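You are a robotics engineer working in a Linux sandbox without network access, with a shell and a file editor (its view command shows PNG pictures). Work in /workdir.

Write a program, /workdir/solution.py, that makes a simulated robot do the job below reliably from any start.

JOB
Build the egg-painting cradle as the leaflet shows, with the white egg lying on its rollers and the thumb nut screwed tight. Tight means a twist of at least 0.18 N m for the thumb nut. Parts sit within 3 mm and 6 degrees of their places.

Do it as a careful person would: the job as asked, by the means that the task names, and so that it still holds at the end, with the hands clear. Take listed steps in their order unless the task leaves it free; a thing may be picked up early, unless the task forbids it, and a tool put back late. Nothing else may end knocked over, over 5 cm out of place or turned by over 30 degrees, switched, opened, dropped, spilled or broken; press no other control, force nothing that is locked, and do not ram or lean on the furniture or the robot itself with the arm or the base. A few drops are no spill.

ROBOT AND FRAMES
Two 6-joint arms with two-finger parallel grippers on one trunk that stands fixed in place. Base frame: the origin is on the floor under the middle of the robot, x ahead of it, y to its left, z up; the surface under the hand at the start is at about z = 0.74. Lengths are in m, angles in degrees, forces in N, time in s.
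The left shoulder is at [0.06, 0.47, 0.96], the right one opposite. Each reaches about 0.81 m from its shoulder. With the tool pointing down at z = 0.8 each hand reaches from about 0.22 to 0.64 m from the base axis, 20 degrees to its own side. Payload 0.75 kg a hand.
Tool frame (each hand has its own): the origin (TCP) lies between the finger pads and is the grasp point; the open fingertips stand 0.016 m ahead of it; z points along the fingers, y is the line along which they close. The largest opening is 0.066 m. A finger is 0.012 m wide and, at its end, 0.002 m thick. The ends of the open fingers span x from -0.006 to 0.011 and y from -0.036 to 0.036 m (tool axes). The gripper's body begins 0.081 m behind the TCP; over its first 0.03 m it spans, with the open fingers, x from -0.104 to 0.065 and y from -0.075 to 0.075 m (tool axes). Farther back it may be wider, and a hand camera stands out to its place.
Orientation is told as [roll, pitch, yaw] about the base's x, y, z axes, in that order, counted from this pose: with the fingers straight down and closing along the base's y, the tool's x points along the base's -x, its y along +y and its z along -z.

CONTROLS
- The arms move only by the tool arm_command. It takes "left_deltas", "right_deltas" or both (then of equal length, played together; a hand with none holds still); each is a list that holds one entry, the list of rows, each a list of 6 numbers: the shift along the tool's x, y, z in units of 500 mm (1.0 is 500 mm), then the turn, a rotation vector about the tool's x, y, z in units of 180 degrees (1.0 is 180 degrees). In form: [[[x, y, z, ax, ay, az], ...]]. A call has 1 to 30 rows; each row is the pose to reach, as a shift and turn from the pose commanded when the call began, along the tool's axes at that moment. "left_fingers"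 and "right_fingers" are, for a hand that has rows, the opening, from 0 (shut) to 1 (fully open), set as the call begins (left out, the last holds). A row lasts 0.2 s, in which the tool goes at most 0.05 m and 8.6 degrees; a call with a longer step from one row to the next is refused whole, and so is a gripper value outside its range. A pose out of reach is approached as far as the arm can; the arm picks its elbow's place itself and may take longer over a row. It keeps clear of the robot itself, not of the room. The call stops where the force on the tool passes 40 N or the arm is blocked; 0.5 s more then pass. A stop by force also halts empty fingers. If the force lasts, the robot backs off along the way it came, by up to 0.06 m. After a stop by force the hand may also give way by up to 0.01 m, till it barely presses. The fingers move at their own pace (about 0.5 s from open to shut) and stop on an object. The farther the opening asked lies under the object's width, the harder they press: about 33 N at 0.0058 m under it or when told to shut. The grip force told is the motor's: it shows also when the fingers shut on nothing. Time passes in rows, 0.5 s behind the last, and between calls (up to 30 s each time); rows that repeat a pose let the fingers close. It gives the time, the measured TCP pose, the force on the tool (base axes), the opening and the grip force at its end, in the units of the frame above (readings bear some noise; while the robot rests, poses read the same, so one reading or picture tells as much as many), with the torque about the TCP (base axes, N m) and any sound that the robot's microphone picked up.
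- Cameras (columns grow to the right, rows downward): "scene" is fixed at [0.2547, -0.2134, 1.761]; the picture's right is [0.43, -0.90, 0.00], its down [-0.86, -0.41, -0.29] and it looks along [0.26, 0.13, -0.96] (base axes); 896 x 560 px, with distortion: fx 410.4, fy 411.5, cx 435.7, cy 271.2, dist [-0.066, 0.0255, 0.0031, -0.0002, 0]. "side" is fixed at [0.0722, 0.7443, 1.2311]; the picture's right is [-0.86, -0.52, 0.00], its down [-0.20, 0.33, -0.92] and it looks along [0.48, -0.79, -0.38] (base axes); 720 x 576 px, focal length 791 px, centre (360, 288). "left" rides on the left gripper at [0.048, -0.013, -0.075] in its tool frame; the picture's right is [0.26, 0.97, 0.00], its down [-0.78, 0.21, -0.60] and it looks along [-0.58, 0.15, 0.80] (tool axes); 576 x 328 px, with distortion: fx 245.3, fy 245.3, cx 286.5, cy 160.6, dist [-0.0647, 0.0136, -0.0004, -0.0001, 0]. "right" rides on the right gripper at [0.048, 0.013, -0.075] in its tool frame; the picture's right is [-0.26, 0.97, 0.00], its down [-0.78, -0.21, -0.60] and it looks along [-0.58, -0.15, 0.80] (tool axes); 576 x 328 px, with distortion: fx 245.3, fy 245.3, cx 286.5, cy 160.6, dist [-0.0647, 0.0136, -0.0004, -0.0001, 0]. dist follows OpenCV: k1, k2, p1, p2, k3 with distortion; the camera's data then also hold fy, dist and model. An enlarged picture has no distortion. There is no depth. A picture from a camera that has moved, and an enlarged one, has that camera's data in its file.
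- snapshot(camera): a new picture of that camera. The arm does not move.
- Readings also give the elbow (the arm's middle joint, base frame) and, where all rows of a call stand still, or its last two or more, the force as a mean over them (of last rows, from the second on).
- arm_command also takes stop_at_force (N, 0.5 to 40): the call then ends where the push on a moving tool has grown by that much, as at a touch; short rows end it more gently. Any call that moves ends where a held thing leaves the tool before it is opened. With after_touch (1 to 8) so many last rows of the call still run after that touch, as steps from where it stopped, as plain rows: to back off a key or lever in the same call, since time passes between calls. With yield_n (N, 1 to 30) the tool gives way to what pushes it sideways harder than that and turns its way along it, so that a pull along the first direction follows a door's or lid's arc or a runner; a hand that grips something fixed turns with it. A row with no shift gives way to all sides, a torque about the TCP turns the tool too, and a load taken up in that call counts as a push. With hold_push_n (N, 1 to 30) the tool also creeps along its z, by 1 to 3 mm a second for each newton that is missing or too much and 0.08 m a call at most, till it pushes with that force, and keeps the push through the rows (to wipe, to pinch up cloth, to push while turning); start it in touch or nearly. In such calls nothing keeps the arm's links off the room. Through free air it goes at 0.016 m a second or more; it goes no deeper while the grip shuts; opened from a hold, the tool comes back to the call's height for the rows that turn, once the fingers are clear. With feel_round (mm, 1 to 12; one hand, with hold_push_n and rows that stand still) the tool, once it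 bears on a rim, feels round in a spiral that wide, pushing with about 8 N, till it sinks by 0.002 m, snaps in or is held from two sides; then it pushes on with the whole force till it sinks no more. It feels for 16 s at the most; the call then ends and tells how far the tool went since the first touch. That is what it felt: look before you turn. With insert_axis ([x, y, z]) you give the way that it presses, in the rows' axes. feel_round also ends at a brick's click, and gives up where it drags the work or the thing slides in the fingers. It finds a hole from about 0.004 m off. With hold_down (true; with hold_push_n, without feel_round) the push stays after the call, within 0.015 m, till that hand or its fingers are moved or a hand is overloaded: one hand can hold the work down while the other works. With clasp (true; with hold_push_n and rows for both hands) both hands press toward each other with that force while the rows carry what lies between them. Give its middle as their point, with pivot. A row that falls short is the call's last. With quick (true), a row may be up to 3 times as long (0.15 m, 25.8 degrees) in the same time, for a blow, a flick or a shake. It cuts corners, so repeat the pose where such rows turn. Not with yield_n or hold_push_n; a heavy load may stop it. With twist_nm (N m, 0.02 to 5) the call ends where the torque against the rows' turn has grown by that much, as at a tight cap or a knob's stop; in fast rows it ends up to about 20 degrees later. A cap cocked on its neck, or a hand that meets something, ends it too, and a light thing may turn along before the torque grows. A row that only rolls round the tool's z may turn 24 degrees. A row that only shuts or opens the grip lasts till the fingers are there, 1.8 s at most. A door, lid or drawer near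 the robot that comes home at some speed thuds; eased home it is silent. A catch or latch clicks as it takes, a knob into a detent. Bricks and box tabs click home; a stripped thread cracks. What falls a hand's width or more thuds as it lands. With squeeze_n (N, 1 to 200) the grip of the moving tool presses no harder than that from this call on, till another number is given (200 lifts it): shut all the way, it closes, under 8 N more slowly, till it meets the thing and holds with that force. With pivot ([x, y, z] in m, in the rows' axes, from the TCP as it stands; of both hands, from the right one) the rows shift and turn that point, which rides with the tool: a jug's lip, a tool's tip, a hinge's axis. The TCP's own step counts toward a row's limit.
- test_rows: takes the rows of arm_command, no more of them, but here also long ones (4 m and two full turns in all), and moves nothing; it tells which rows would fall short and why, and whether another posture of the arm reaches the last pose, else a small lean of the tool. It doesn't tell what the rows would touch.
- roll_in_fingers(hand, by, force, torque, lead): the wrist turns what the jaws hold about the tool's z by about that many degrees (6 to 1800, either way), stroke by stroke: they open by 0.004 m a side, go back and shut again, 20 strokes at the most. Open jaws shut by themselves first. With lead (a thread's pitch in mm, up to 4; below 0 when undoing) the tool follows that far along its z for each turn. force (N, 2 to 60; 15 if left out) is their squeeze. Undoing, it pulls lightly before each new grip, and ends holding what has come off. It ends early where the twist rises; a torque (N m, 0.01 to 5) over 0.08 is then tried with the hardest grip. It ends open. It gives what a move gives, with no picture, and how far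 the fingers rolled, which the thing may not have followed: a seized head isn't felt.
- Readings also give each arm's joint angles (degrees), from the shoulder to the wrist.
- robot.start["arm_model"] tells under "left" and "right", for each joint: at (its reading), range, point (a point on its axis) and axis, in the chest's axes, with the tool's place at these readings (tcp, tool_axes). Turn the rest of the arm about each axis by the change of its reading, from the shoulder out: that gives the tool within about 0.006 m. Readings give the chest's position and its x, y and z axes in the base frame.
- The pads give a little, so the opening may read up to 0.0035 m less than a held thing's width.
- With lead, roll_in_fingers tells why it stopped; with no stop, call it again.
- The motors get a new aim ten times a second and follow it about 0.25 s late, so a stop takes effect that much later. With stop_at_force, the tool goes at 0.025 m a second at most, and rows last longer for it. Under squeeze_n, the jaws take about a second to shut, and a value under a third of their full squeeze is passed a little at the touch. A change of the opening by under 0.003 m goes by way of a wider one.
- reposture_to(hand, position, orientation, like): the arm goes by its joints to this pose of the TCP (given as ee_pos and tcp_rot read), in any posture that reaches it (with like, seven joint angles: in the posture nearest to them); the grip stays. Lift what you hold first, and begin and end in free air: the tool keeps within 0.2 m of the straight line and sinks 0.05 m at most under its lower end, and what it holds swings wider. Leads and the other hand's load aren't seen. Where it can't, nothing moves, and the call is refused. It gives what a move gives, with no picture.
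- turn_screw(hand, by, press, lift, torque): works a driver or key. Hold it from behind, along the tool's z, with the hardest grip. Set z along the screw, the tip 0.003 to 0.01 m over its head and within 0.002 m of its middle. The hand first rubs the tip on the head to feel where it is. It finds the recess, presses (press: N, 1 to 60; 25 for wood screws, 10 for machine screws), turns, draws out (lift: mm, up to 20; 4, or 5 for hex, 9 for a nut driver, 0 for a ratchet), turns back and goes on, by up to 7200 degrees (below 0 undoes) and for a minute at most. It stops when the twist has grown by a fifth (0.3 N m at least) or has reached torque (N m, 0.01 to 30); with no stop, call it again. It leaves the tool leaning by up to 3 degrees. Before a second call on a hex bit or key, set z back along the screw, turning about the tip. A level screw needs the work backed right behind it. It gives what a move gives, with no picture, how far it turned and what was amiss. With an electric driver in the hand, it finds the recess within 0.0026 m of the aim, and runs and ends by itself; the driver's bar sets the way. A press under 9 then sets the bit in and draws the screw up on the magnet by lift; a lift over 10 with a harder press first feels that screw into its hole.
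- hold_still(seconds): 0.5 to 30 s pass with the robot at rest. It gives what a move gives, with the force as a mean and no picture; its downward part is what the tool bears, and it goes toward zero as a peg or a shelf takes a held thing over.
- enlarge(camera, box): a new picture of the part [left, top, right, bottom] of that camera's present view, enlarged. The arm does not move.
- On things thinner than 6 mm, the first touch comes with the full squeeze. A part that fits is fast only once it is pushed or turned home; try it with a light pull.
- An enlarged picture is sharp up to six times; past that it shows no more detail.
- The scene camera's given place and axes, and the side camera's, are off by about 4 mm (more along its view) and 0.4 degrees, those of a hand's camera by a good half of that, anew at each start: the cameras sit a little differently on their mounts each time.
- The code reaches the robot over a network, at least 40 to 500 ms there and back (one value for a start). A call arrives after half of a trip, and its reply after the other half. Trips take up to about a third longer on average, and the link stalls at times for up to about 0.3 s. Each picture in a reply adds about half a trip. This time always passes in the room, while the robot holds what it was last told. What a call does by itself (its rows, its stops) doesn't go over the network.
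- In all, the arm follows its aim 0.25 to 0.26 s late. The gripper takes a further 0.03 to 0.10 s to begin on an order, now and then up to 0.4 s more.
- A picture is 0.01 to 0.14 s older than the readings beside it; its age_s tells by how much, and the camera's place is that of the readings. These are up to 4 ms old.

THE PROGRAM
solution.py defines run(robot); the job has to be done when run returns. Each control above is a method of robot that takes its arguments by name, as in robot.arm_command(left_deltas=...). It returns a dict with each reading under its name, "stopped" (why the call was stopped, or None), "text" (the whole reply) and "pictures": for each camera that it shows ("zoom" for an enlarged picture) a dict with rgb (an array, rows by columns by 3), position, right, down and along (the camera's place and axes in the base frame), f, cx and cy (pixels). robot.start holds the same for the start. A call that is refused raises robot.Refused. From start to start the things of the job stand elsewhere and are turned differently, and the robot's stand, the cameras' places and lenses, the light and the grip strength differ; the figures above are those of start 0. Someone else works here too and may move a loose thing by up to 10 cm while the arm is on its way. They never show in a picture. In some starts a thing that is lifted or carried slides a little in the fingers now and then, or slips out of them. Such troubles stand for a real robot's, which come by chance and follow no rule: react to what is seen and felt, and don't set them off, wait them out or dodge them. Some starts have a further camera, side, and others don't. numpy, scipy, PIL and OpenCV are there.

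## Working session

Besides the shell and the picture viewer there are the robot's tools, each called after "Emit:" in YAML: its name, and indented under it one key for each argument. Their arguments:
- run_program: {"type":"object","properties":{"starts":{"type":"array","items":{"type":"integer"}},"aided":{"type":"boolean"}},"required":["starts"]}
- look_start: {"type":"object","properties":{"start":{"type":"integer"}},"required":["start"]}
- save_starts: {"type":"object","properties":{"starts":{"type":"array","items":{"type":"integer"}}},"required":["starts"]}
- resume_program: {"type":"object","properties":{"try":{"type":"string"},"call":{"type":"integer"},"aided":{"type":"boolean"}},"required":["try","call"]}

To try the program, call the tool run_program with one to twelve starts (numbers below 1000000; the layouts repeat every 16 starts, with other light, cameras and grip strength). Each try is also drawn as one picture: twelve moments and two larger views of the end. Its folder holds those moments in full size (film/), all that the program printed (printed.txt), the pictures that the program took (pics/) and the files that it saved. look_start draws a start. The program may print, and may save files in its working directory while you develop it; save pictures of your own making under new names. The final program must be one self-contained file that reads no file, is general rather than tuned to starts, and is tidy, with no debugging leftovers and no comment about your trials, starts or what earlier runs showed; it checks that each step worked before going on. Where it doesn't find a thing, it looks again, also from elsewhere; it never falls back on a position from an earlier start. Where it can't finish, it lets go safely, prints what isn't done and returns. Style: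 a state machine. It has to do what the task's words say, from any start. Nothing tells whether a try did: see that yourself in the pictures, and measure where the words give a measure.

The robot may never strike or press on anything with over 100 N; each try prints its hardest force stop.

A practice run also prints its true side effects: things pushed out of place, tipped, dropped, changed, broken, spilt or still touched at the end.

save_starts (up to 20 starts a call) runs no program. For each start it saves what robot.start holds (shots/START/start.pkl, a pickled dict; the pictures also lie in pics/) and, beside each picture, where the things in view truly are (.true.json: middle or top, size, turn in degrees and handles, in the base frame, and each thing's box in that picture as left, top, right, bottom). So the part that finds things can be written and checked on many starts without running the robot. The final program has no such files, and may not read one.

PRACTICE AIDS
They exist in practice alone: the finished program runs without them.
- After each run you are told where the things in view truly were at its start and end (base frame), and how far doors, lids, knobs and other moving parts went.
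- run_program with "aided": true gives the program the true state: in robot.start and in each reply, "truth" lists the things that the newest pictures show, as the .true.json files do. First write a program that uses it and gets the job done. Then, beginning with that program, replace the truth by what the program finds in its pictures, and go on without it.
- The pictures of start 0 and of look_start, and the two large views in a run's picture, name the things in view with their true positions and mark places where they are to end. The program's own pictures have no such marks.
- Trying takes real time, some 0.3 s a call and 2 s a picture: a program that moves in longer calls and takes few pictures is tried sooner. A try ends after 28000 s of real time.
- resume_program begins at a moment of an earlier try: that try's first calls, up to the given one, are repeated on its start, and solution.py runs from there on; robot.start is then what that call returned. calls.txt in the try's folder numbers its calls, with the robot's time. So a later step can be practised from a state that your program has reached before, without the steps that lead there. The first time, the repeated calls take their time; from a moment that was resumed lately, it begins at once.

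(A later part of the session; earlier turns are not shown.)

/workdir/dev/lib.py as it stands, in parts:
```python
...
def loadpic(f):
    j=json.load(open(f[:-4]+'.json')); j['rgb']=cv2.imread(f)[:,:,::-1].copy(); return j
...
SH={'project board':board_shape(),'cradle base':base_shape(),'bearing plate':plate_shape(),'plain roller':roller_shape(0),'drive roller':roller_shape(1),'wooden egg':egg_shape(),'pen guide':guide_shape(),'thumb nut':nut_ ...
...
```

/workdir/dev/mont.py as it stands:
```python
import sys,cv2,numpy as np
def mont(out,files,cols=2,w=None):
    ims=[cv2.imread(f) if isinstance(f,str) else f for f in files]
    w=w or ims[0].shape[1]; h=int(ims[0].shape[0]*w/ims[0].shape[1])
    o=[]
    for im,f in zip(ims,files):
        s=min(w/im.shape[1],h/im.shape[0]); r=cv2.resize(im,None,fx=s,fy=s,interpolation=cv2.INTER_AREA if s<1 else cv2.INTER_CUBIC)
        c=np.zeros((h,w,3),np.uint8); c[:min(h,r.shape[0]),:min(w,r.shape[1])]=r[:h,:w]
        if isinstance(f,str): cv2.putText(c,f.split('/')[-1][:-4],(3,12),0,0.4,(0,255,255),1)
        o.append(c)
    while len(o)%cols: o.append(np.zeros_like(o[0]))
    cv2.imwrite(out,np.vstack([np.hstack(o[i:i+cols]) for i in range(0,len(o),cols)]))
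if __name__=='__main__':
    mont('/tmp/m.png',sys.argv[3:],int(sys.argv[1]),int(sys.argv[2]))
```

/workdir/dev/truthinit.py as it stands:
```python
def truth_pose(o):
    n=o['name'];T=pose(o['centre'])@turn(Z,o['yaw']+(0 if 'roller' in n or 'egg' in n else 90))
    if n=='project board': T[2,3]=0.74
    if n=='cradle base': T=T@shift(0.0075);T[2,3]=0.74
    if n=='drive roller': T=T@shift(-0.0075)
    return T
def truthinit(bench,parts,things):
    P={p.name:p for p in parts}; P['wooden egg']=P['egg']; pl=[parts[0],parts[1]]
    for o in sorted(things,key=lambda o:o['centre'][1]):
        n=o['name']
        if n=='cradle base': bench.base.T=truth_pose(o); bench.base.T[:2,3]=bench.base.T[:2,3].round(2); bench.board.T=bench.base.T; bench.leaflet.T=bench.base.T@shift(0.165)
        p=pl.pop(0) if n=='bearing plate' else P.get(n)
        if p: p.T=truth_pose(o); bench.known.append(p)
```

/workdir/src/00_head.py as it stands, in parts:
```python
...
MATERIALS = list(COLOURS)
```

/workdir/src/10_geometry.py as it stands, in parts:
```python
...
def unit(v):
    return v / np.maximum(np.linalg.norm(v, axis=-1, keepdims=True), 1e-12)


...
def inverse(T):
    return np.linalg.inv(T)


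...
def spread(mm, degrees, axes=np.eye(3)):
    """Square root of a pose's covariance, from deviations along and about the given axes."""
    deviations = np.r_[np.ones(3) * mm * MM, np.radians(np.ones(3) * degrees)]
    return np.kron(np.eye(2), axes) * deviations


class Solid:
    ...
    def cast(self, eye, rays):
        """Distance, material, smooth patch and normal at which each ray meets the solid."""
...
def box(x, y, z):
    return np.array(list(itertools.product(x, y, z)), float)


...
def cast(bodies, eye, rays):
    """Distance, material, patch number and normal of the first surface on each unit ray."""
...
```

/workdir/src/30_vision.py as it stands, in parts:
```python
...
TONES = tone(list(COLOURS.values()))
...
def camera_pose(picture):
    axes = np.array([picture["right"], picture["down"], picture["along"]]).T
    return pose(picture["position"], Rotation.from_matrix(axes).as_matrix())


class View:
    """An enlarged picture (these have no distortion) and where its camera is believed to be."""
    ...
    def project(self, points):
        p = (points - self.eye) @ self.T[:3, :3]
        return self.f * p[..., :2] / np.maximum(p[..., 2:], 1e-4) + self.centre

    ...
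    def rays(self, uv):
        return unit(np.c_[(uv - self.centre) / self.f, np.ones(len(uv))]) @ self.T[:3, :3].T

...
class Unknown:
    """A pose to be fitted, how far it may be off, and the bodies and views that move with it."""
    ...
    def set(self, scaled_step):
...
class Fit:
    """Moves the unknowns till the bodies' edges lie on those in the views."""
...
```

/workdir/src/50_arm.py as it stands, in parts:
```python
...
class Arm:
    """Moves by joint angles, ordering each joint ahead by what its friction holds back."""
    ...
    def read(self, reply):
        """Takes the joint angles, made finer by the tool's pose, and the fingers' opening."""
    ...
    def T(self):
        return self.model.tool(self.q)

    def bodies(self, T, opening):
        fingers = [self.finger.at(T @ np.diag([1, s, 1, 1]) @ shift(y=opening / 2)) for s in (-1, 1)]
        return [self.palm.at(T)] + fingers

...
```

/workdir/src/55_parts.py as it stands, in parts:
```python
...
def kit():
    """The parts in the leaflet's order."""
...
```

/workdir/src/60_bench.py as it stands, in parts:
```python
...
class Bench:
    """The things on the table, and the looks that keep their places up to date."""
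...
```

Emit:
run_program:
  starts: [17,18,19,20,21,22,23,25,26,27,28,31]
  aided: true

```text
start 17: the program ran to its end; ended at 22 s after 15 calls; force stops 0; side effects: none; picture: runs/018_start17/film.png
truly, at the start (base frame, m): bearing plate middle [0.59, 0.245, 0.777], turned -90.0 degrees; bearing plate middle [0.59, 0.185, 0.777], turned -90.0 degrees; plain roller middle [0.539, -0.289, 0.751], turned 8.0 degrees; drive roller middle [0.395, -0.244, 0.751], turned -40.0 degrees; wooden egg middle [0.594, 0.356, 0.762], turned -59.0 degrees; pen guide middle [0.485, -0.13, 0.751], turned -90.0 degrees; thumb nut middle [0.358, 0.039, 0.747], turned -27.0 degrees; cradle base middle [0.533, 0.03, 0.815], turned -90.0 degrees; project board middle [0.54, 0.03, 0.754], turned -90.0 degrees
truly, at the end (base frame, m): bearing plate middle [0.59, 0.245, 0.777], turned -90.0 degrees; bearing plate middle [0.59, 0.185, 0.777], turned -90.0 degrees; plain roller middle [0.539, -0.289, 0.751], turned 8.0 degrees; drive roller middle [0.395, -0.244, 0.751], turned -40.0 degrees; wooden egg middle [0.594, 0.356, 0.762], turned -59.0 degrees; pen guide middle [0.485, -0.13, 0.751], turned -90.0 degrees; thumb nut middle [0.358, 0.039, 0.747], turned -27.0 degrees; cradle base middle [0.533, 0.03, 0.815], turned -90.0 degrees; project board middle [0.54, 0.03, 0.754], turned -90.0 degrees; egg cradle leaflet middle [0.788, 0.103, 0.873], turned -86.0 degrees

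start 18: the program ran to its end; ended at 22 s after 15 calls; force stops 0; side effects: none; picture: runs/018_start18/film.png
truly, at the start (base frame, m): bearing plate middle [0.54, 0.245, 0.777], turned -90.0 degrees; bearing plate middle [0.54, 0.185, 0.777], turned -90.0 degrees; plain roller middle [0.467, -0.272, 0.751], turned -169.0 degrees; drive roller middle [0.523, -0.168, 0.763], turned -90.0 degrees; wooden egg middle [0.498, 0.307, 0.768], turned -178.0 degrees; pen guide middle [0.435, -0.13, 0.751], turned -90.0 degrees; thumb nut middle [0.376, -0.184, 0.753], turned -122.0 degrees; cradle base middle [0.482, 0.03, 0.815], turned -90.0 degrees; project board middle [0.49, 0.03, 0.754], turned -90.0 degrees
truly, at the end (base frame, m): bearing plate middle [0.54, 0.245, 0.777], turned -90.0 degrees; bearing plate middle [0.54, 0.185, 0.777], turned -90.0 degrees; plain roller middle [0.467, -0.272, 0.751], turned -169.0 degrees; drive roller middle [0.523, -0.168, 0.763], turned -90.0 degrees; wooden egg middle [0.498, 0.307, 0.768], turned -178.0 degrees; pen guide middle [0.435, -0.13, 0.751], turned -90.0 degrees; thumb nut middle [0.376, -0.184, 0.753], turned -122.0 degrees; cradle base middle [0.482, 0.03, 0.815], turned -90.0 degrees; project board middle [0.49, 0.03, 0.754], turned -90.0 degrees; egg cradle leaflet middle [0.742, -0.043, 0.873], turned -95.0 degrees; masking tape middle [0.72, -0.53, 0.752], turned 110.0 degrees

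start 19: the program ran to its end; ended at 24 s after 15 calls; force stops 0; side effects: none; picture: runs/018_start19/film.png
truly, at the start (base frame, m): bearing plate middle [0.54, 0.245, 0.777], turned -90.0 degrees; bearing plate middle [0.54, 0.185, 0.777], turned -90.0 degrees; plain roller middle [0.575, -0.16, 0.763], turned -90.0 degrees; drive roller middle [0.467, -0.233, 0.757], turned 145.0 degrees; wooden egg middle [0.454, 0.27, 0.768], turned 32.0 degrees; pen guide middle [0.435, -0.13, 0.751], turned -90.0 degrees; thumb nut middle [0.266, -0.232, 0.747], turned 168.0 degrees; cradle base middle [0.482, 0.03, 0.815], turned -90.0 degrees; project board middle [0.49, 0.03, 0.754], turned -90.0 degrees
truly, at the end (base frame, m): bearing plate middle [0.54, 0.245, 0.777], turned -90.0 degrees; bearing plate middle [0.54, 0.185, 0.777], turned -90.0 degrees; plain roller middle [0.575, -0.16, 0.763], turned -90.0 degrees; drive roller middle [0.467, -0.233, 0.757], turned 145.0 degrees; wooden egg middle [0.454, 0.27, 0.768], turned 32.0 degrees; pen guide middle [0.435, -0.13, 0.751], turned -90.0 degrees; thumb nut middle [0.266, -0.232, 0.747], turned 168.0 degrees; cradle base middle [0.482, 0.03, 0.815], turned -90.0 degrees; project board middle [0.49, 0.03, 0.754], turned -90.0 degrees; egg cradle leaflet middle [0.771, 0.085, 0.873], turned -94.0 degrees; masking tape middle [0.72, -0.53, 0.752], turned 110.0 degrees

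start 20: the program ran to its end; ended at 26 s after 15 calls; force stops 0; side effects: none; picture: runs/018_start20/film.png
truly, at the start (base frame, m): bearing plate middle [0.59, 0.245, 0.777], turned -90.0 degrees; bearing plate middle [0.59, 0.185, 0.777], turned -90.0 degrees; plain roller middle [0.625, -0.16, 0.763], turned -90.0 degrees; drive roller middle [0.527, -0.244, 0.757], turned 98.0 degrees; wooden egg middle [0.42, 0.337, 0.762], turned -44.0 degrees; pen guide middle [0.485, -0.13, 0.751], turned -90.0 degrees; thumb nut middle [0.425, -0.294, 0.747], turned 1.0 degrees; cradle base middle [0.533, 0.03, 0.815], turned -90.0 degrees; project board middle [0.54, 0.03, 0.754], turned -90.0 degrees
truly, at the end (base frame, m): bearing plate middle [0.59, 0.245, 0.777], turned -90.0 degrees; bearing plate middle [0.59, 0.185, 0.777], turned -90.0 degrees; plain roller middle [0.625, -0.16, 0.763], turned -90.0 degrees; drive roller middle [0.527, -0.244, 0.757], turned 98.0 degrees; wooden egg middle [0.42, 0.337, 0.762], turned -44.0 degrees; pen guide middle [0.485, -0.13, 0.751], turned -90.0 degrees; thumb nut middle [0.425, -0.294, 0.747], turned 1.0 degrees; cradle base middle [0.533, 0.03, 0.815], turned -90.0 degrees; project board middle [0.54, 0.03, 0.754], turned -90.0 degrees

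start 21: the program ran to its end; ended at 23 s after 15 calls; force stops 0; side effects: none; picture: runs/018_start21/film.png
truly, at the start (base frame, m): bearing plate middle [0.54, 0.145, 0.777], turned -90.0 degrees; bearing plate middle [0.54, 0.085, 0.777], turned -90.0 degrees; plain roller middle [0.465, -0.338, 0.757], turned 120.0 degrees; drive roller middle [0.59, -0.363, 0.751], turned 16.0 degrees; wooden egg middle [0.577, 0.191, 0.768], turned 167.0 degrees; pen guide middle [0.435, -0.23, 0.751], turned -90.0 degrees; thumb nut middle [0.383, -0.323, 0.753], turned -20.0 degrees; cradle base middle [0.483, -0.07, 0.815], turned -90.0 degrees; project board middle [0.49, -0.07, 0.754], turned -90.0 degrees; egg cradle leaflet middle [0.734, -0.023, 0.873], turned -90.0 degrees
truly, at the end (base frame, m): bearing plate middle [0.54, 0.145, 0.777], turned -90.0 degrees; bearing plate middle [0.54, 0.085, 0.777], turned -90.0 degrees; plain roller middle [0.465, -0.338, 0.757], turned 120.0 degrees; drive roller middle [0.59, -0.363, 0.751], turned 16.0 degrees; wooden egg middle [0.577, 0.191, 0.768], turned 167.0 degrees; pen guide middle [0.435, -0.23, 0.751], turned -90.0 degrees; thumb nut middle [0.383, -0.323, 0.753], turned -20.0 degrees; cradle base middle [0.483, -0.07, 0.815], turned -90.0 degrees; project board middle [0.49, -0.07, 0.754], turned -90.0 degrees; egg-shaped soap middle [0.42, 0.59, 0.749], turned -170.0 degrees; egg cradle leaflet middle [0.734, -0.023, 0.873], turned -90.0 degrees

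start 22: the program ran to its end; ended at 24 s after 15 calls; force stops 0; side effects: none; picture: runs/018_start22/film.png
truly, at the start (base frame, m): bearing plate middle [0.54, 0.145, 0.777], turned -90.0 degrees; bearing plate middle [0.54, 0.085, 0.777], turned -90.0 degrees; plain roller middle [0.575, -0.26, 0.763], turned -90.0 degrees; drive roller middle [0.523, -0.267, 0.763], turned -90.0 degrees; wooden egg middle [0.373, 0.042, 0.768], turned 85.0 degrees; pen guide middle [0.435, -0.23, 0.751], turned -90.0 degrees; thumb nut middle [0.402, -0.364, 0.747], turned 32.0 degrees; cradle base middle [0.483, -0.07, 0.815], turned -90.0 degrees; project board middle [0.49, -0.07, 0.754], turned -90.0 degrees
truly, at the end (base frame, m): bearing plate middle [0.54, 0.145, 0.777], turned -90.0 degrees; bearing plate middle [0.54, 0.085, 0.777], turned -90.0 degrees; plain roller middle [0.575, -0.26, 0.763], turned -90.0 degrees; drive roller middle [0.523, -0.267, 0.763], turned -90.0 degrees; wooden egg middle [0.373, 0.042, 0.768], turned 85.0 degrees; pen guide middle [0.435, -0.23, 0.751], turned -90.0 degrees; thumb nut middle [0.402, -0.364, 0.747], turned 32.0 degrees; cradle base middle [0.483, -0.07, 0.815], turned -90.0 degrees; project board middle [0.49, -0.07, 0.754], turned -90.0 degrees; egg-shaped soap middle [0.42, 0.59, 0.749], turned -170.0 degrees; egg cradle leaflet middle [0.752, -0.029, 0.873], turned -87.0 degrees

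start 23: the program ran to its end; ended at 21 s after 15 calls; force stops 0; side effects: none; picture: runs/018_start23/film.png
truly, at the start (base frame, m): bearing plate middle [0.59, 0.245, 0.777], turned -90.0 degrees; bearing plate middle [0.59, 0.185, 0.777], turned -90.0 degrees; plain roller middle [0.679, -0.118, 0.751], turned 93.0 degrees; drive roller middle [0.379, -0.021, 0.753], turned -7.0 degrees; wooden egg middle [0.492, 0.27, 0.768], turned 82.0 degrees; pen guide middle [0.485, -0.13, 0.751], turned -90.0 degrees; thumb nut middle [0.424, -0.256, 0.75], turned -14.0 degrees; cradle base middle [0.532, 0.03, 0.815], turned -90.0 degrees; project board middle [0.54, 0.03, 0.754], turned -90.0 degrees
truly, at the end (base frame, m): bearing plate middle [0.59, 0.245, 0.777], turned -90.0 degrees; bearing plate middle [0.59, 0.185, 0.777], turned -90.0 degrees; plain roller middle [0.679, -0.118, 0.751], turned 93.0 degrees; drive roller middle [0.379, -0.021, 0.753], turned -7.0 degrees; wooden egg middle [0.492, 0.27, 0.768], turned 82.0 degrees; pen guide middle [0.485, -0.13, 0.751], turned -90.0 degrees; thumb nut middle [0.424, -0.256, 0.75], turned -14.0 degrees; cradle base middle [0.532, 0.03, 0.815], turned -90.0 degrees; project board middle [0.54, 0.03, 0.754], turned -90.0 degrees

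start 25: the program ran to its end; ended at 23 s after 15 calls; force stops 0; side effects: none; picture: runs/018_start25/film.png
truly, at the start (base frame, m): bearing plate middle [0.54, 0.245, 0.777], turned -90.0 degrees; bearing plate middle [0.54, 0.185, 0.777], turned -90.0 degrees; plain roller middle [0.575, -0.16, 0.763], turned -90.0 degrees; drive roller middle [0.506, -0.292, 0.753], turned 76.0 degrees; wooden egg middle [0.34, 0.003, 0.762], turned -96.0 degrees; pen guide middle [0.435, -0.13, 0.751], turned -90.0 degrees; thumb nut middle [0.373, 0.077, 0.753], turned 19.0 degrees; cradle base middle [0.482, 0.03, 0.815], turned -90.0 degrees; project board middle [0.49, 0.03, 0.754], turned -90.0 degrees
truly, at the end (base frame, m): bearing plate middle [0.54, 0.245, 0.777], turned -90.0 degrees; bearing plate middle [0.54, 0.185, 0.777], turned -90.0 degrees; plain roller middle [0.575, -0.16, 0.763], turned -90.0 degrees; drive roller middle [0.506, -0.292, 0.753], turned 76.0 degrees; wooden egg middle [0.34, 0.003, 0.762], turned -96.0 degrees; pen guide middle [0.435, -0.13, 0.751], turned -90.0 degrees; thumb nut middle [0.373, 0.077, 0.753], turned 19.0 degrees; cradle base middle [0.482, 0.03, 0.815], turned -90.0 degrees; project board middle [0.49, 0.03, 0.754], turned -90.0 degrees; egg cradle leaflet middle [0.753, 0.131, 0.873], turned -90.0 degrees; masking tape middle [0.72, -0.53, 0.752], turned 110.0 degrees

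start 26: the program ran to its end; ended at 28 s after 15 calls; force stops 0; side effects: none; picture: runs/018_start26/film.png
truly, at the start (base frame, m): bearing plate middle [0.54, 0.245, 0.777], turned -90.0 degrees; bearing plate middle [0.54, 0.185, 0.777], turned -90.0 degrees; plain roller middle [0.575, -0.16, 0.763], turned -90.0 degrees; drive roller middle [0.469, -0.275, 0.753], turned 147.0 degrees; wooden egg middle [0.298, 0.094, 0.762], turned -8.0 degrees; pen guide middle [0.435, -0.13, 0.751], turned -90.0 degrees; thumb nut middle [0.316, -0.045, 0.747], turned 101.0 degrees; cradle base middle [0.482, 0.03, 0.815], turned -90.0 degrees; project board middle [0.49, 0.03, 0.754], turned -90.0 degrees; egg cradle leaflet middle [0.762, 0.13, 0.873], turned -87.0 degrees
truly, at the end (base frame, m): bearing plate middle [0.54, 0.245, 0.777], turned -90.0 degrees; bearing plate middle [0.54, 0.185, 0.777], turned -90.0 degrees; plain roller middle [0.575, -0.16, 0.763], turned -90.0 degrees; drive roller middle [0.469, -0.275, 0.753], turned 147.0 degrees; wooden egg middle [0.298, 0.094, 0.762], turned -8.0 degrees; pen guide middle [0.435, -0.13, 0.751], turned -90.0 degrees; thumb nut middle [0.316, -0.045, 0.747], turned 101.0 degrees; cradle base middle [0.482, 0.03, 0.815], turned -90.0 degrees; project board middle [0.49, 0.03, 0.754], turned -90.0 degrees; egg cradle leaflet middle [0.762, 0.13, 0.873], turned -87.0 degrees; masking tape middle [0.72, -0.53, 0.752], turned 110.0 degrees

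start 27: the program ran to its end; ended at 21 s after 15 calls; force stops 0; side effects: none; picture: runs/018_start27/film.png
truly, at the start (base frame, m): bearing plate middle [0.59, 0.145, 0.777], turned -90.0 degrees; bearing plate middle [0.59, 0.085, 0.777], turned -90.0 degrees; plain roller middle [0.391, -0.129, 0.751], turned 120.0 degrees; drive roller middle [0.63, -0.442, 0.751], turned 27.0 degrees; wooden egg middle [0.526, 0.278, 0.762], turned 53.0 degrees; pen guide middle [0.485, -0.23, 0.751], turned -90.0 degrees; thumb nut middle [0.45, -0.288, 0.753], turned 47.0 degrees; cradle base middle [0.533, -0.07, 0.815], turned -90.0 degrees; egg-shaped soap middle [0.47, 0.59, 0.749], turned -170.0 degrees; project board middle [0.54, -0.07, 0.754], turned -90.0 degrees
truly, at the end (base frame, m): bearing plate middle [0.59, 0.145, 0.777], turned -90.0 degrees; bearing plate middle [0.59, 0.085, 0.777], turned -90.0 degrees; plain roller middle [0.391, -0.129, 0.751], turned 120.0 degrees; drive roller middle [0.63, -0.442, 0.751], turned 27.0 degrees; wooden egg middle [0.526, 0.278, 0.762], turned 53.0 degrees; pen guide middle [0.485, -0.23, 0.751], turned -90.0 degrees; thumb nut middle [0.45, -0.288, 0.753], turned 47.0 degrees; cradle base middle [0.533, -0.07, 0.815], turned -90.0 degrees; project board middle [0.54, -0.07, 0.754], turned -90.0 degrees; egg-shaped soap middle [0.47, 0.59, 0.749], turned -170.0 degrees; egg cradle leaflet middle [0.825, -0.108, 0.873], turned -87.0 degrees

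start 28: the program ran to its end; ended at 18 s after 15 calls; force stops 0; side effects: none; picture: runs/018_start28/film.png
truly, at the start (base frame, m): bearing plate middle [0.64, 0.195, 0.777], turned -90.0 degrees; bearing plate middle [0.64, 0.135, 0.777], turned -90.0 degrees; plain roller middle [0.438, -0.253, 0.751], turned 169.0 degrees; drive roller middle [0.54, -0.35, 0.751], turned 20.0 degrees; wooden egg middle [0.318, 0.038, 0.762], turned -46.0 degrees; pen guide middle [0.535, -0.18, 0.751], turned -90.0 degrees; thumb nut middle [0.486, -0.128, 0.753], turned 135.0 degrees; egg-shaped soap middle [0.52, 0.64, 0.749], turned -170.0 degrees; cradle base middle [0.583, -0.02, 0.815], turned -90.0 degrees; project board middle [0.59, -0.02, 0.754], turned -90.0 degrees
truly, at the end (base frame, m): bearing plate middle [0.64, 0.195, 0.777], turned -90.0 degrees; bearing plate middle [0.64, 0.135, 0.777], turned -90.0 degrees; plain roller middle [0.438, -0.253, 0.751], turned 169.0 degrees; drive roller middle [0.54, -0.35, 0.751], turned 20.0 degrees; wooden egg middle [0.318, 0.038, 0.762], turned -46.0 degrees; pen guide middle [0.535, -0.18, 0.751], turned -90.0 degrees; thumb nut middle [0.486, -0.128, 0.753], turned 135.0 degrees; cradle base middle [0.583, -0.02, 0.815], turned -90.0 degrees; project board middle [0.59, -0.02, 0.754], turned -90.0 degrees; egg-shaped soap middle [0.52, 0.64, 0.749], turned -170.0 degrees

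start 31: the program ran to its end; ended at 24 s after 15 calls; force stops 0; side effects: none; picture: runs/018_start31/film.png
truly, at the start (base frame, m): bearing plate middle [0.59, 0.195, 0.777], turned -90.0 degrees; bearing plate middle [0.59, 0.135, 0.777], turned -90.0 degrees; plain roller middle [0.525, -0.301, 0.755], turned -57.0 degrees; drive roller middle [0.398, -0.151, 0.751], turned 89.0 degrees; wooden egg middle [0.363, 0.007, 0.762], turned 165.0 degrees; pen guide middle [0.485, -0.18, 0.751], turned -90.0 degrees; thumb nut middle [0.406, -0.289, 0.747], turned 97.0 degrees; cradle base middle [0.533, -0.02, 0.815], turned -90.0 degrees; project board middle [0.54, -0.02, 0.754], turned -90.0 degrees
truly, at the end (base frame, m): bearing plate middle [0.59, 0.195, 0.777], turned -90.0 degrees; bearing plate middle [0.59, 0.135, 0.777], turned -90.0 degrees; plain roller middle [0.525, -0.301, 0.755], turned -57.0 degrees; drive roller middle [0.398, -0.151, 0.751], turned 89.0 degrees; wooden egg middle [0.363, 0.007, 0.762], turned 165.0 degrees; pen guide middle [0.485, -0.18, 0.751], turned -90.0 degrees; thumb nut middle [0.406, -0.289, 0.747], turned 97.0 degrees; cradle base middle [0.533, -0.02, 0.815], turned -90.0 degrees; project board middle [0.54, -0.02, 0.754], turned -90.0 degrees; egg-shaped soap middle [0.47, 0.64, 0.749], turned -170.0 degrees; egg cradle leaflet middle [0.793, 0.03, 0.873], turned -90.0 degrees
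```

```bash
cd /workdir && cat > dev/surv.py <<'E'
"""offline stand-in for the robot: enlarge() is made from the tiles of run 018"""
exec(open('/workdir/dev/lib.py').read())
exec(open('/workdir/dev/truthinit.py').read())
STARTS=[17,18,19,20,21,22,23,25,26,27,28,31]
class TileRobot:
    def __init__(s,i):
        d=f'/workdir/runs/018_start{i}'; s.start=pickle.load(open(d+'/start.pkl','rb'))
        s.pics=[loadpic(f) for f in sorted(glob.glob(d+'/pics/*zoom.png'))]
        s.log,s.looks,s.moves=pickle.load(open(d+'/log.pkl','rb'))
        snap=pickle.load(open(d+'/snap.pkl','rb')); p=dict(snap['pictures']['scene'])
        s.truth=list({o['name']+str(o['centre']):o for r in [s.start,snap]+[l[3] for l in s.log] for o in r.get('truth') or []}.values())
        K=np.array([[p['f'],0,p['cx']-.5],[0,p['fy'],p['cy']-.5],[0,0,1]]); K2=K.copy(); K2[1,1]=p['f']
        p['rgb']=cv2.undistort(p['rgb'],K,np.array(p['dist'],float),None,K2); s.whole=p; s.K=K; s.dist=np.array(p['dist'],float)
    def enlarge(s,camera,box):
        c=cv2.undistortPoints(np.array([[[box[0],box[1]]],[[box[2],box[3]]]],float),s.K,s.dist)[:,0]
        f=min(np.array([896,563])/(c[1]-c[0])); cx,cy=np.array([448,281.5])-f*c.mean(0)
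        out=np.zeros((563,896,3),np.uint8)
        for p in [s.whole]+sorted(s.pics[:8],key=lambda p:-np.hypot((448-p['cx'])/p['f']-c.mean(0)[0],(281.5-p['cy'])/p['f']-c.mean(0)[1])):
            k=f/p['f']; A=np.array([[k,0,cx-.5-k*(p['cx']-.5)],[0,k,cy-.5-k*(p['cy']-.5)]])
            if k<0.45: continue
            m=cv2.warpAffine(np.ones(p['rgb'].shape[:2],np.float32),A,(896,563))>0.99
            out[m]=cv2.warpAffine(p['rgb'],A,(896,563),flags=cv2.INTER_CUBIC,borderMode=cv2.BORDER_REPLICATE)[m]
        return {'pictures':{'zoom':dict(rgb=out,f=f,cx=cx,cy=cy)}}
E
cat > /tmp/c.py <<'E'
exec(open('/workdir/dev/surv.py').read())
ims=[];S={}
for i in STARTS:
    r=TileRobot(i); arms=[Arm(r,k) for k in('left','right')]; b=Bench(r,arms); parts=kit(); truthinit(b,parts,r.start['truth'])
    if i==17: print([ (o['name'],o['centre'],o['size']) for o in r.truth if o['name'] not in SH])
    views=[View(p,b.scene) for p in r.pics[:8]]
    u=Unknown(b.scene,spread(5,.5),views); Fit(views,[u],[b.board,b.base],b.known)
    row=[]
    for p in parts[1:]:
        v=min(views,key=lambda v:np.abs(v.project(p.position)/v.size-.5).max())
        uv=np.mgrid[0:v.size[0]:2,0:v.size[1]:2].T
        m=cast([b.table,b.board,b.base]+parts,v.eye,v.rays(uv.reshape(-1,2)))[1].reshape(uv.shape[:2]); t=v.tones[::2,::2]
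        c=np.median((t-TONES[m])[m<=1],axis=0)
        for k in set(s.material for s in p.solids)|{1}:
            e=cv2.erode((m==k).astype(np.uint8),np.ones((3,3)))>0
            if e.sum()>5: S.setdefault(k,[]).append(np.median(t[e],axis=0)-c-TONES[k])
        S.setdefault('c',[]).append(c)
        row.append(cv2.getRectSubPix(v.rgb.astype(np.uint8),(128,128),tuple(v.project(p.position)))[:,:,::-1])
    ims.append(np.vstack(row))
cv2.imwrite('/tmp/m.png',np.hstack(ims))
for k,a in S.items(): print(k if k=='c' else MATERIALS[k],*np.percentile(a,[5,50,95],axis=0).T)
print(TONES)
E
OPENBLAS_NUM_THREADS=1 python3 /tmp/c.py
```

```text
[('egg-shaped soap', [0.47, 0.69, 0.749], [0.04, 0.054, 0.018]), ('egg cradle leaflet', [0.788, 0.103, 0.873], [0.42, 0.193, 0.265])]
wood [-0.34 -0.21 -0.08] [0.02 0.08 0.23] [0.04 0.08 0.14]
teal [1.88 2.13 2.35] [-0.42 -0.37 -0.1 ] [-0.45  0.09  0.34]
blue [2.32 2.73 2.99] [0.06 0.36 0.5 ] [-0.7  -0.36  0.2 ]
c [-1.4  -1.04 -0.42] [-0.66 -0.31  0.01] [-0.3   0.19  0.71]
steel [1.09 1.28 1.46] [0.25 0.3  0.5 ] [-0.16  0.2   0.5 ]
black [1.03 1.26 1.42] [0.25 0.32 0.45] [-0.16  0.21  0.67]
red [0.19 0.41 0.73] [1.73 1.89 2.16] [0.14 0.38 0.5 ]
white [0.72 0.99 1.56] [0.2  0.27 0.46] [-0.6  -0.18  0.14]
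orange [-0.37  0.48  0.74] [0.46 0.55 0.71] [0.09 0.29 0.38]
brass [0.88 1.14 1.34] [0.55 0.61 0.73] [-0.1   0.18  0.32]
[[ 3.95  0.74 13.57]
 [-3.29  2.03 12.65]
 [-6.31  0.25 13.14]
 [ 9.16  0.39 12.86]
 [ 8.14 -6.33 12.06]
 [-0.14 -0.1  13.49]
 [-0.27 -0.2  10.6 ]
 [ 0.22  0.02 14.61]
 [ 8.44  3.13 12.13]
 [ 4.67  0.55 10.77]
 [-0.27 -0.2  10.6 ]]
```

View /tmp/m.png

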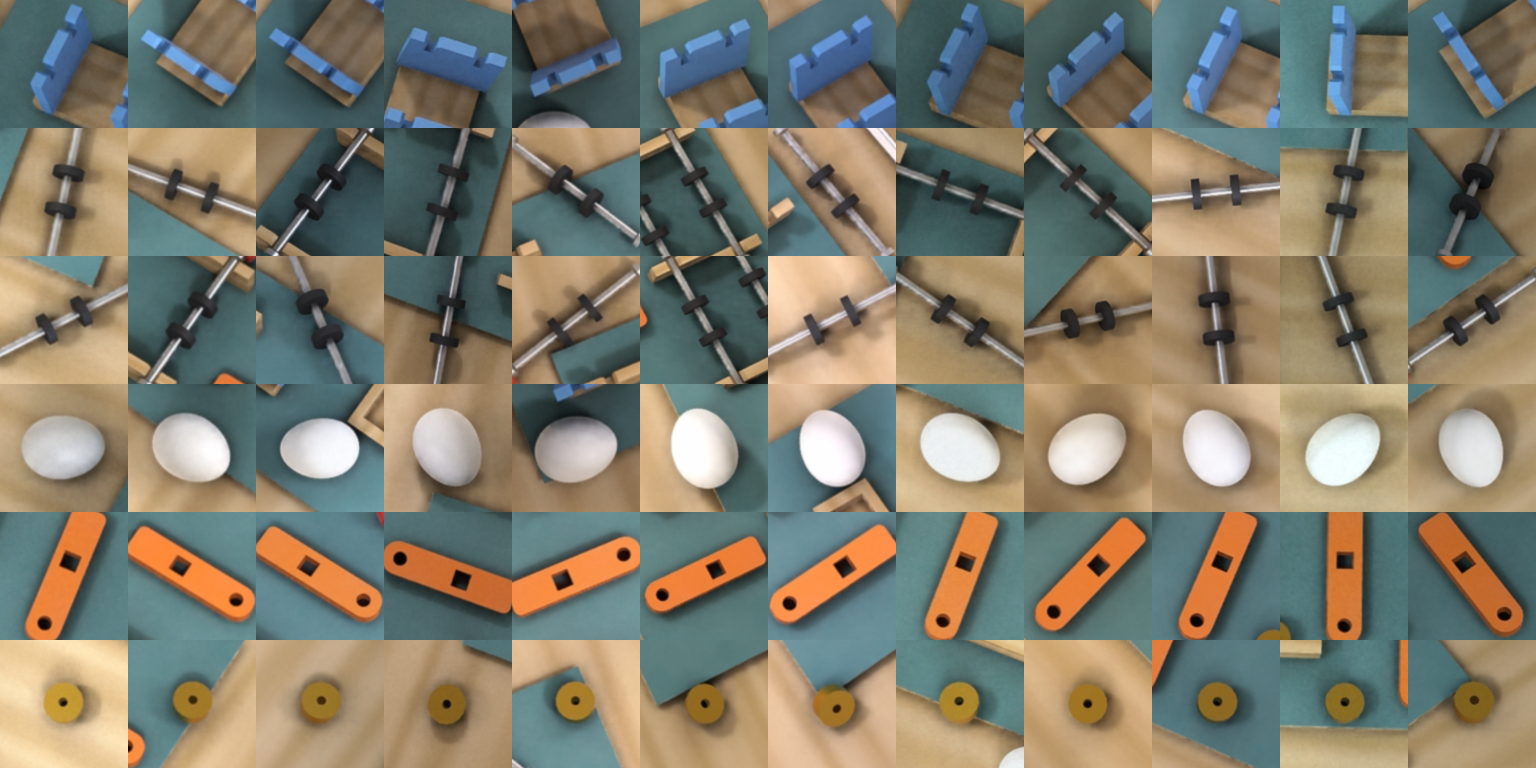

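```bash
cd /workdir && cat > /tmp/c.py <<'E'
exec(open('/workdir/dev/surv.py').read())
S={}
for i in STARTS:
    r=TileRobot(i); arms=[Arm(r,k) for k in('left','right')]; b=Bench(r,arms); parts=kit(); truthinit(b,parts,r.start['truth'])
    for p,l in zip(r.pics[8:],r.looks):
        v=View(p,l[2][0][1]); a=arms[l[1]=='right']
        uv=np.mgrid[0:v.size[0],0:v.size[1]].T
        m=cast([b.table,b.board,b.base,b.leaflet]+parts+a.bodies(v.T@inverse(a.model.camera),.066),v.eye,v.rays(uv.reshape(-1,2)))[1].reshape(uv.shape[:2]); t=v.tones
        for k in range(10):
            e=cv2.erode((m==k).astype(np.uint8),np.ones((3,3)))>0
            if e.sum()>15: S.setdefault(k,[]).append(np.median(t[e],axis=0))
for k,a in sorted(S.items()): print(MATERIALS[k],len(a),*np.percentile(a,[10,50,90],axis=0).T,TONES[k])
E
OPENBLAS_NUM_THREADS=1 python3 /tmp/c.py; ls runs/001_start0/pics runs/003_start0/pics | grep png | head -30 | tr '\n' ' '; python3 dev/mont.py 4 380 $(ls runs/001_start0/pics/*zoom.png | head -12)
```

```text
wood 24 [2.11 2.79 3.09] [0.37 0.49 0.63] [13.36 13.97 14.59] [ 3.95  0.74 13.57]
teal 24 [-2.65 -2.21 -1.87] [1.22 1.34 1.43] [12.53 13.06 13.55] [-3.29  2.03 12.65]
blue 12 [-4.6  -4.24 -3.87] [0.1  0.13 0.22] [12.93 13.31 13.8 ] [-6.31  0.25 13.14]
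orange 12 [6.44 8.07 8.63] [-0.17  0.36  0.51] [12.89 13.35 13.67] [ 9.16  0.39 12.86]
red 7 [6.15 7.23 7.79] [-4.55 -4.43 -4.19] [12.18 12.54 12.77] [ 8.14 -6.33 12.06]
steel 13 [0.02 0.25 0.97] [-0.1  -0.04 -0.  ] [13.34 13.68 14.17] [-0.14 -0.1  13.49]
black 13 [-0.26  0.16  0.43] [-0.25 -0.13 -0.05] [10.34 10.78 11.5 ] [-0.27 -0.2  10.6 ]
white 15 [-0.    0.24  0.88] [-0.07  0.01  0.05] [14.15 14.83 15.07] [ 0.22  0.02 14.61]
brass 12 [7.26 8.13 8.38] [3.09 3.27 3.43] [11.95 12.54 13.82] [ 8.44  3.13 12.13]
slot 2 [4.24 4.26 4.28] [0.54 0.65 0.75] [11.02 11.06 11.09] [ 4.67  0.55 10.77]
000_left.png 000_right.png 000_scene.png 000_side.png 001_zoom.png 002_zoom.png 003_zoom.png 004_zoom.png 005_zoom.png 006_zoom.png 007_zoom.png 008_zoom.png 009_zoom.png 010_zoom.png 011_zoom.png 012_zoom.png 013_zoom.png 014_zoom.png 015_zoom.png 016_zoom.png 017_zoom.png 018_zoom.png 000_left.png 000_right.png 000_scene.png 000_side.png 007_left.png 012_left.png 018_left.png 028_left.png 
```

View /tmp/m.png

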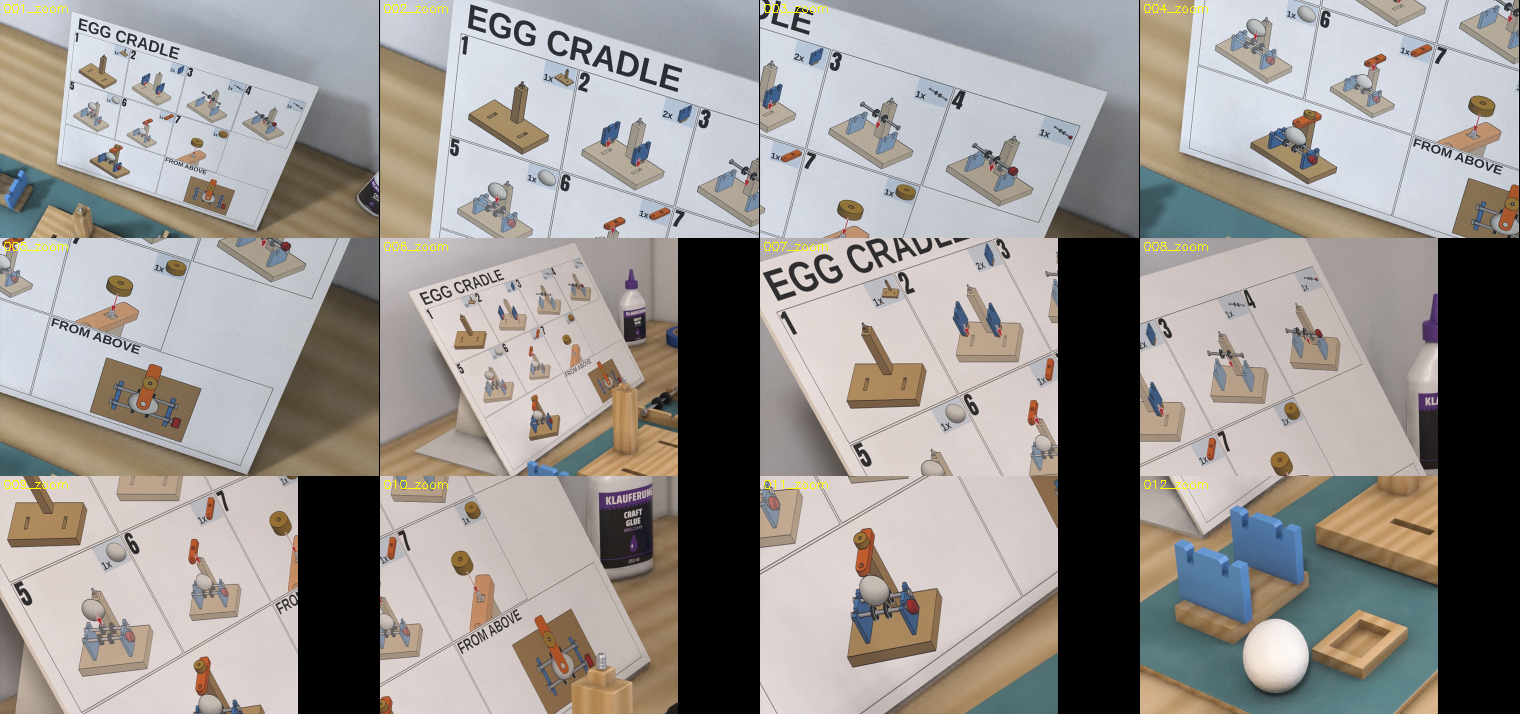

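```bash
cd /workdir && cat > /tmp/c.py <<'E'
exec(open('/workdir/dev/lib.py').read())
out=[]
for n,uv in (('005',(143,403-238)),('004',(1256-1140,30)),('004',(1306-1140,14))):
    p=loadpic(f'/workdir/runs/001_start0/pics/{n}_zoom.png'); v=View(p,camera_pose(p))
    up=unit(np.array([135,0,265.])); nrm=np.cross(up,Y); r=v.rays(np.array([uv])*896/380)[0]; c=v.eye+r*((np.array([.705,0,.74])-v.eye)@nrm)/(r@nrm)
    g=np.linspace(-.02,.02,500); P=c-g[None,:,None]*Y-g[:,None,None]*up
    out.append(cv2.remap(p['rgb'],v.project(P).astype(np.float32),None,cv2.INTER_CUBIC)[:,:,::-1])
cv2.imwrite('/tmp/m.png',np.hstack(out))
E
python3 /tmp/c.py
```

```text
(no output)
```

View /tmp/m.png

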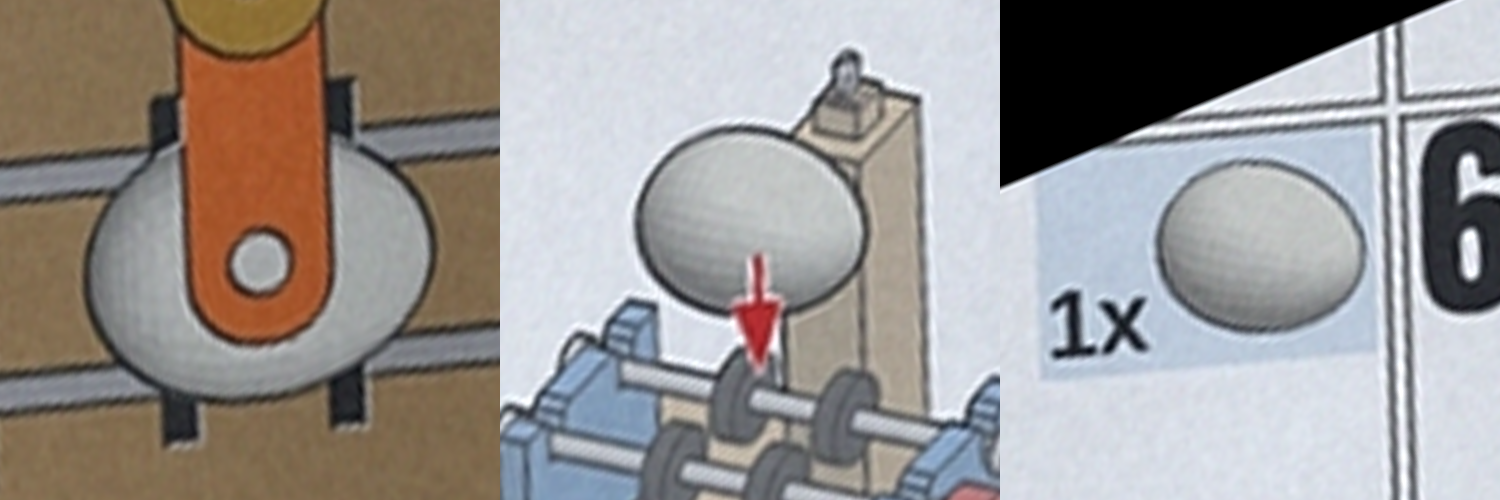

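```bash
cd /workdir; ls -l --time-style=full-iso runs/018_start*/log.pkl runs/013*/log.pkl runs/013*/solution.py runs/016*/log.pkl runs/016*/solution.py| awk '{print $7,$9}'; python3 - <<'E'
import numpy as np
mix=np.array([[7,0,-7],[-5,10,-5],[.9,.9,.9]])
for n,t in dict(wood=(3,.55,13.75),teal=(-2.3,1.35,12.8),blue=(-4.5,.2,13),orange=(8.3,.5,13.15),red=(7.3,-4.55,12.4),steel=(.1,0,13.6),black=(0,-.15,10.7),white=(.2,0,14.55),brass=(8.3,3.3,12.35),slot=(4.3,.6,10.8)).items(): print(n,(np.exp(np.linalg.solve(mix,t))-12).round())
E
```

```text
02:40:44.415015077 runs/013_start2/log.pkl
02:29:21.352860615 runs/013_start2/solution.py
02:39:36.815018113 runs/013_start8/log.pkl
02:29:20.729259394 runs/013_start8/solution.py
03:17:33.854915853 runs/016_start8/log.pkl
03:03:05.156361104 runs/016_start8/solution.py
03:41:34.747280872 runs/018_start17/log.pkl
03:42:57.502994191 runs/018_start18/log.pkl
03:44:09.835845584 runs/018_start19/log.pkl
03:44:01.865932603 runs/018_start20/log.pkl
03:43:17.334727224 runs/018_start21/log.pkl
03:40:57.108514315 runs/018_start22/log.pkl
03:41:40.464199652 runs/018_start23/log.pkl
03:42:57.093413252 runs/018_start25/log.pkl
03:44:16.163835860 runs/018_start26/log.pkl
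03:42:55.844049921 runs/018_start27/log.pkl
03:44:02.178440652 runs/018_start28/log.pkl
03:40:53.512495908 runs/018_start31/log.pkl
wood [186. 157. 117.]
teal [ 81. 113. 117.]
blue [ 77. 113. 157.]
orange [220. 123.  59.]
red [182.  61.  56.]
steel [143. 142. 141.]
black [41. 40. 41.]
white [210. 207. 204.]
brass [145. 109.  36.]
slot [61. 45. 27.]
```

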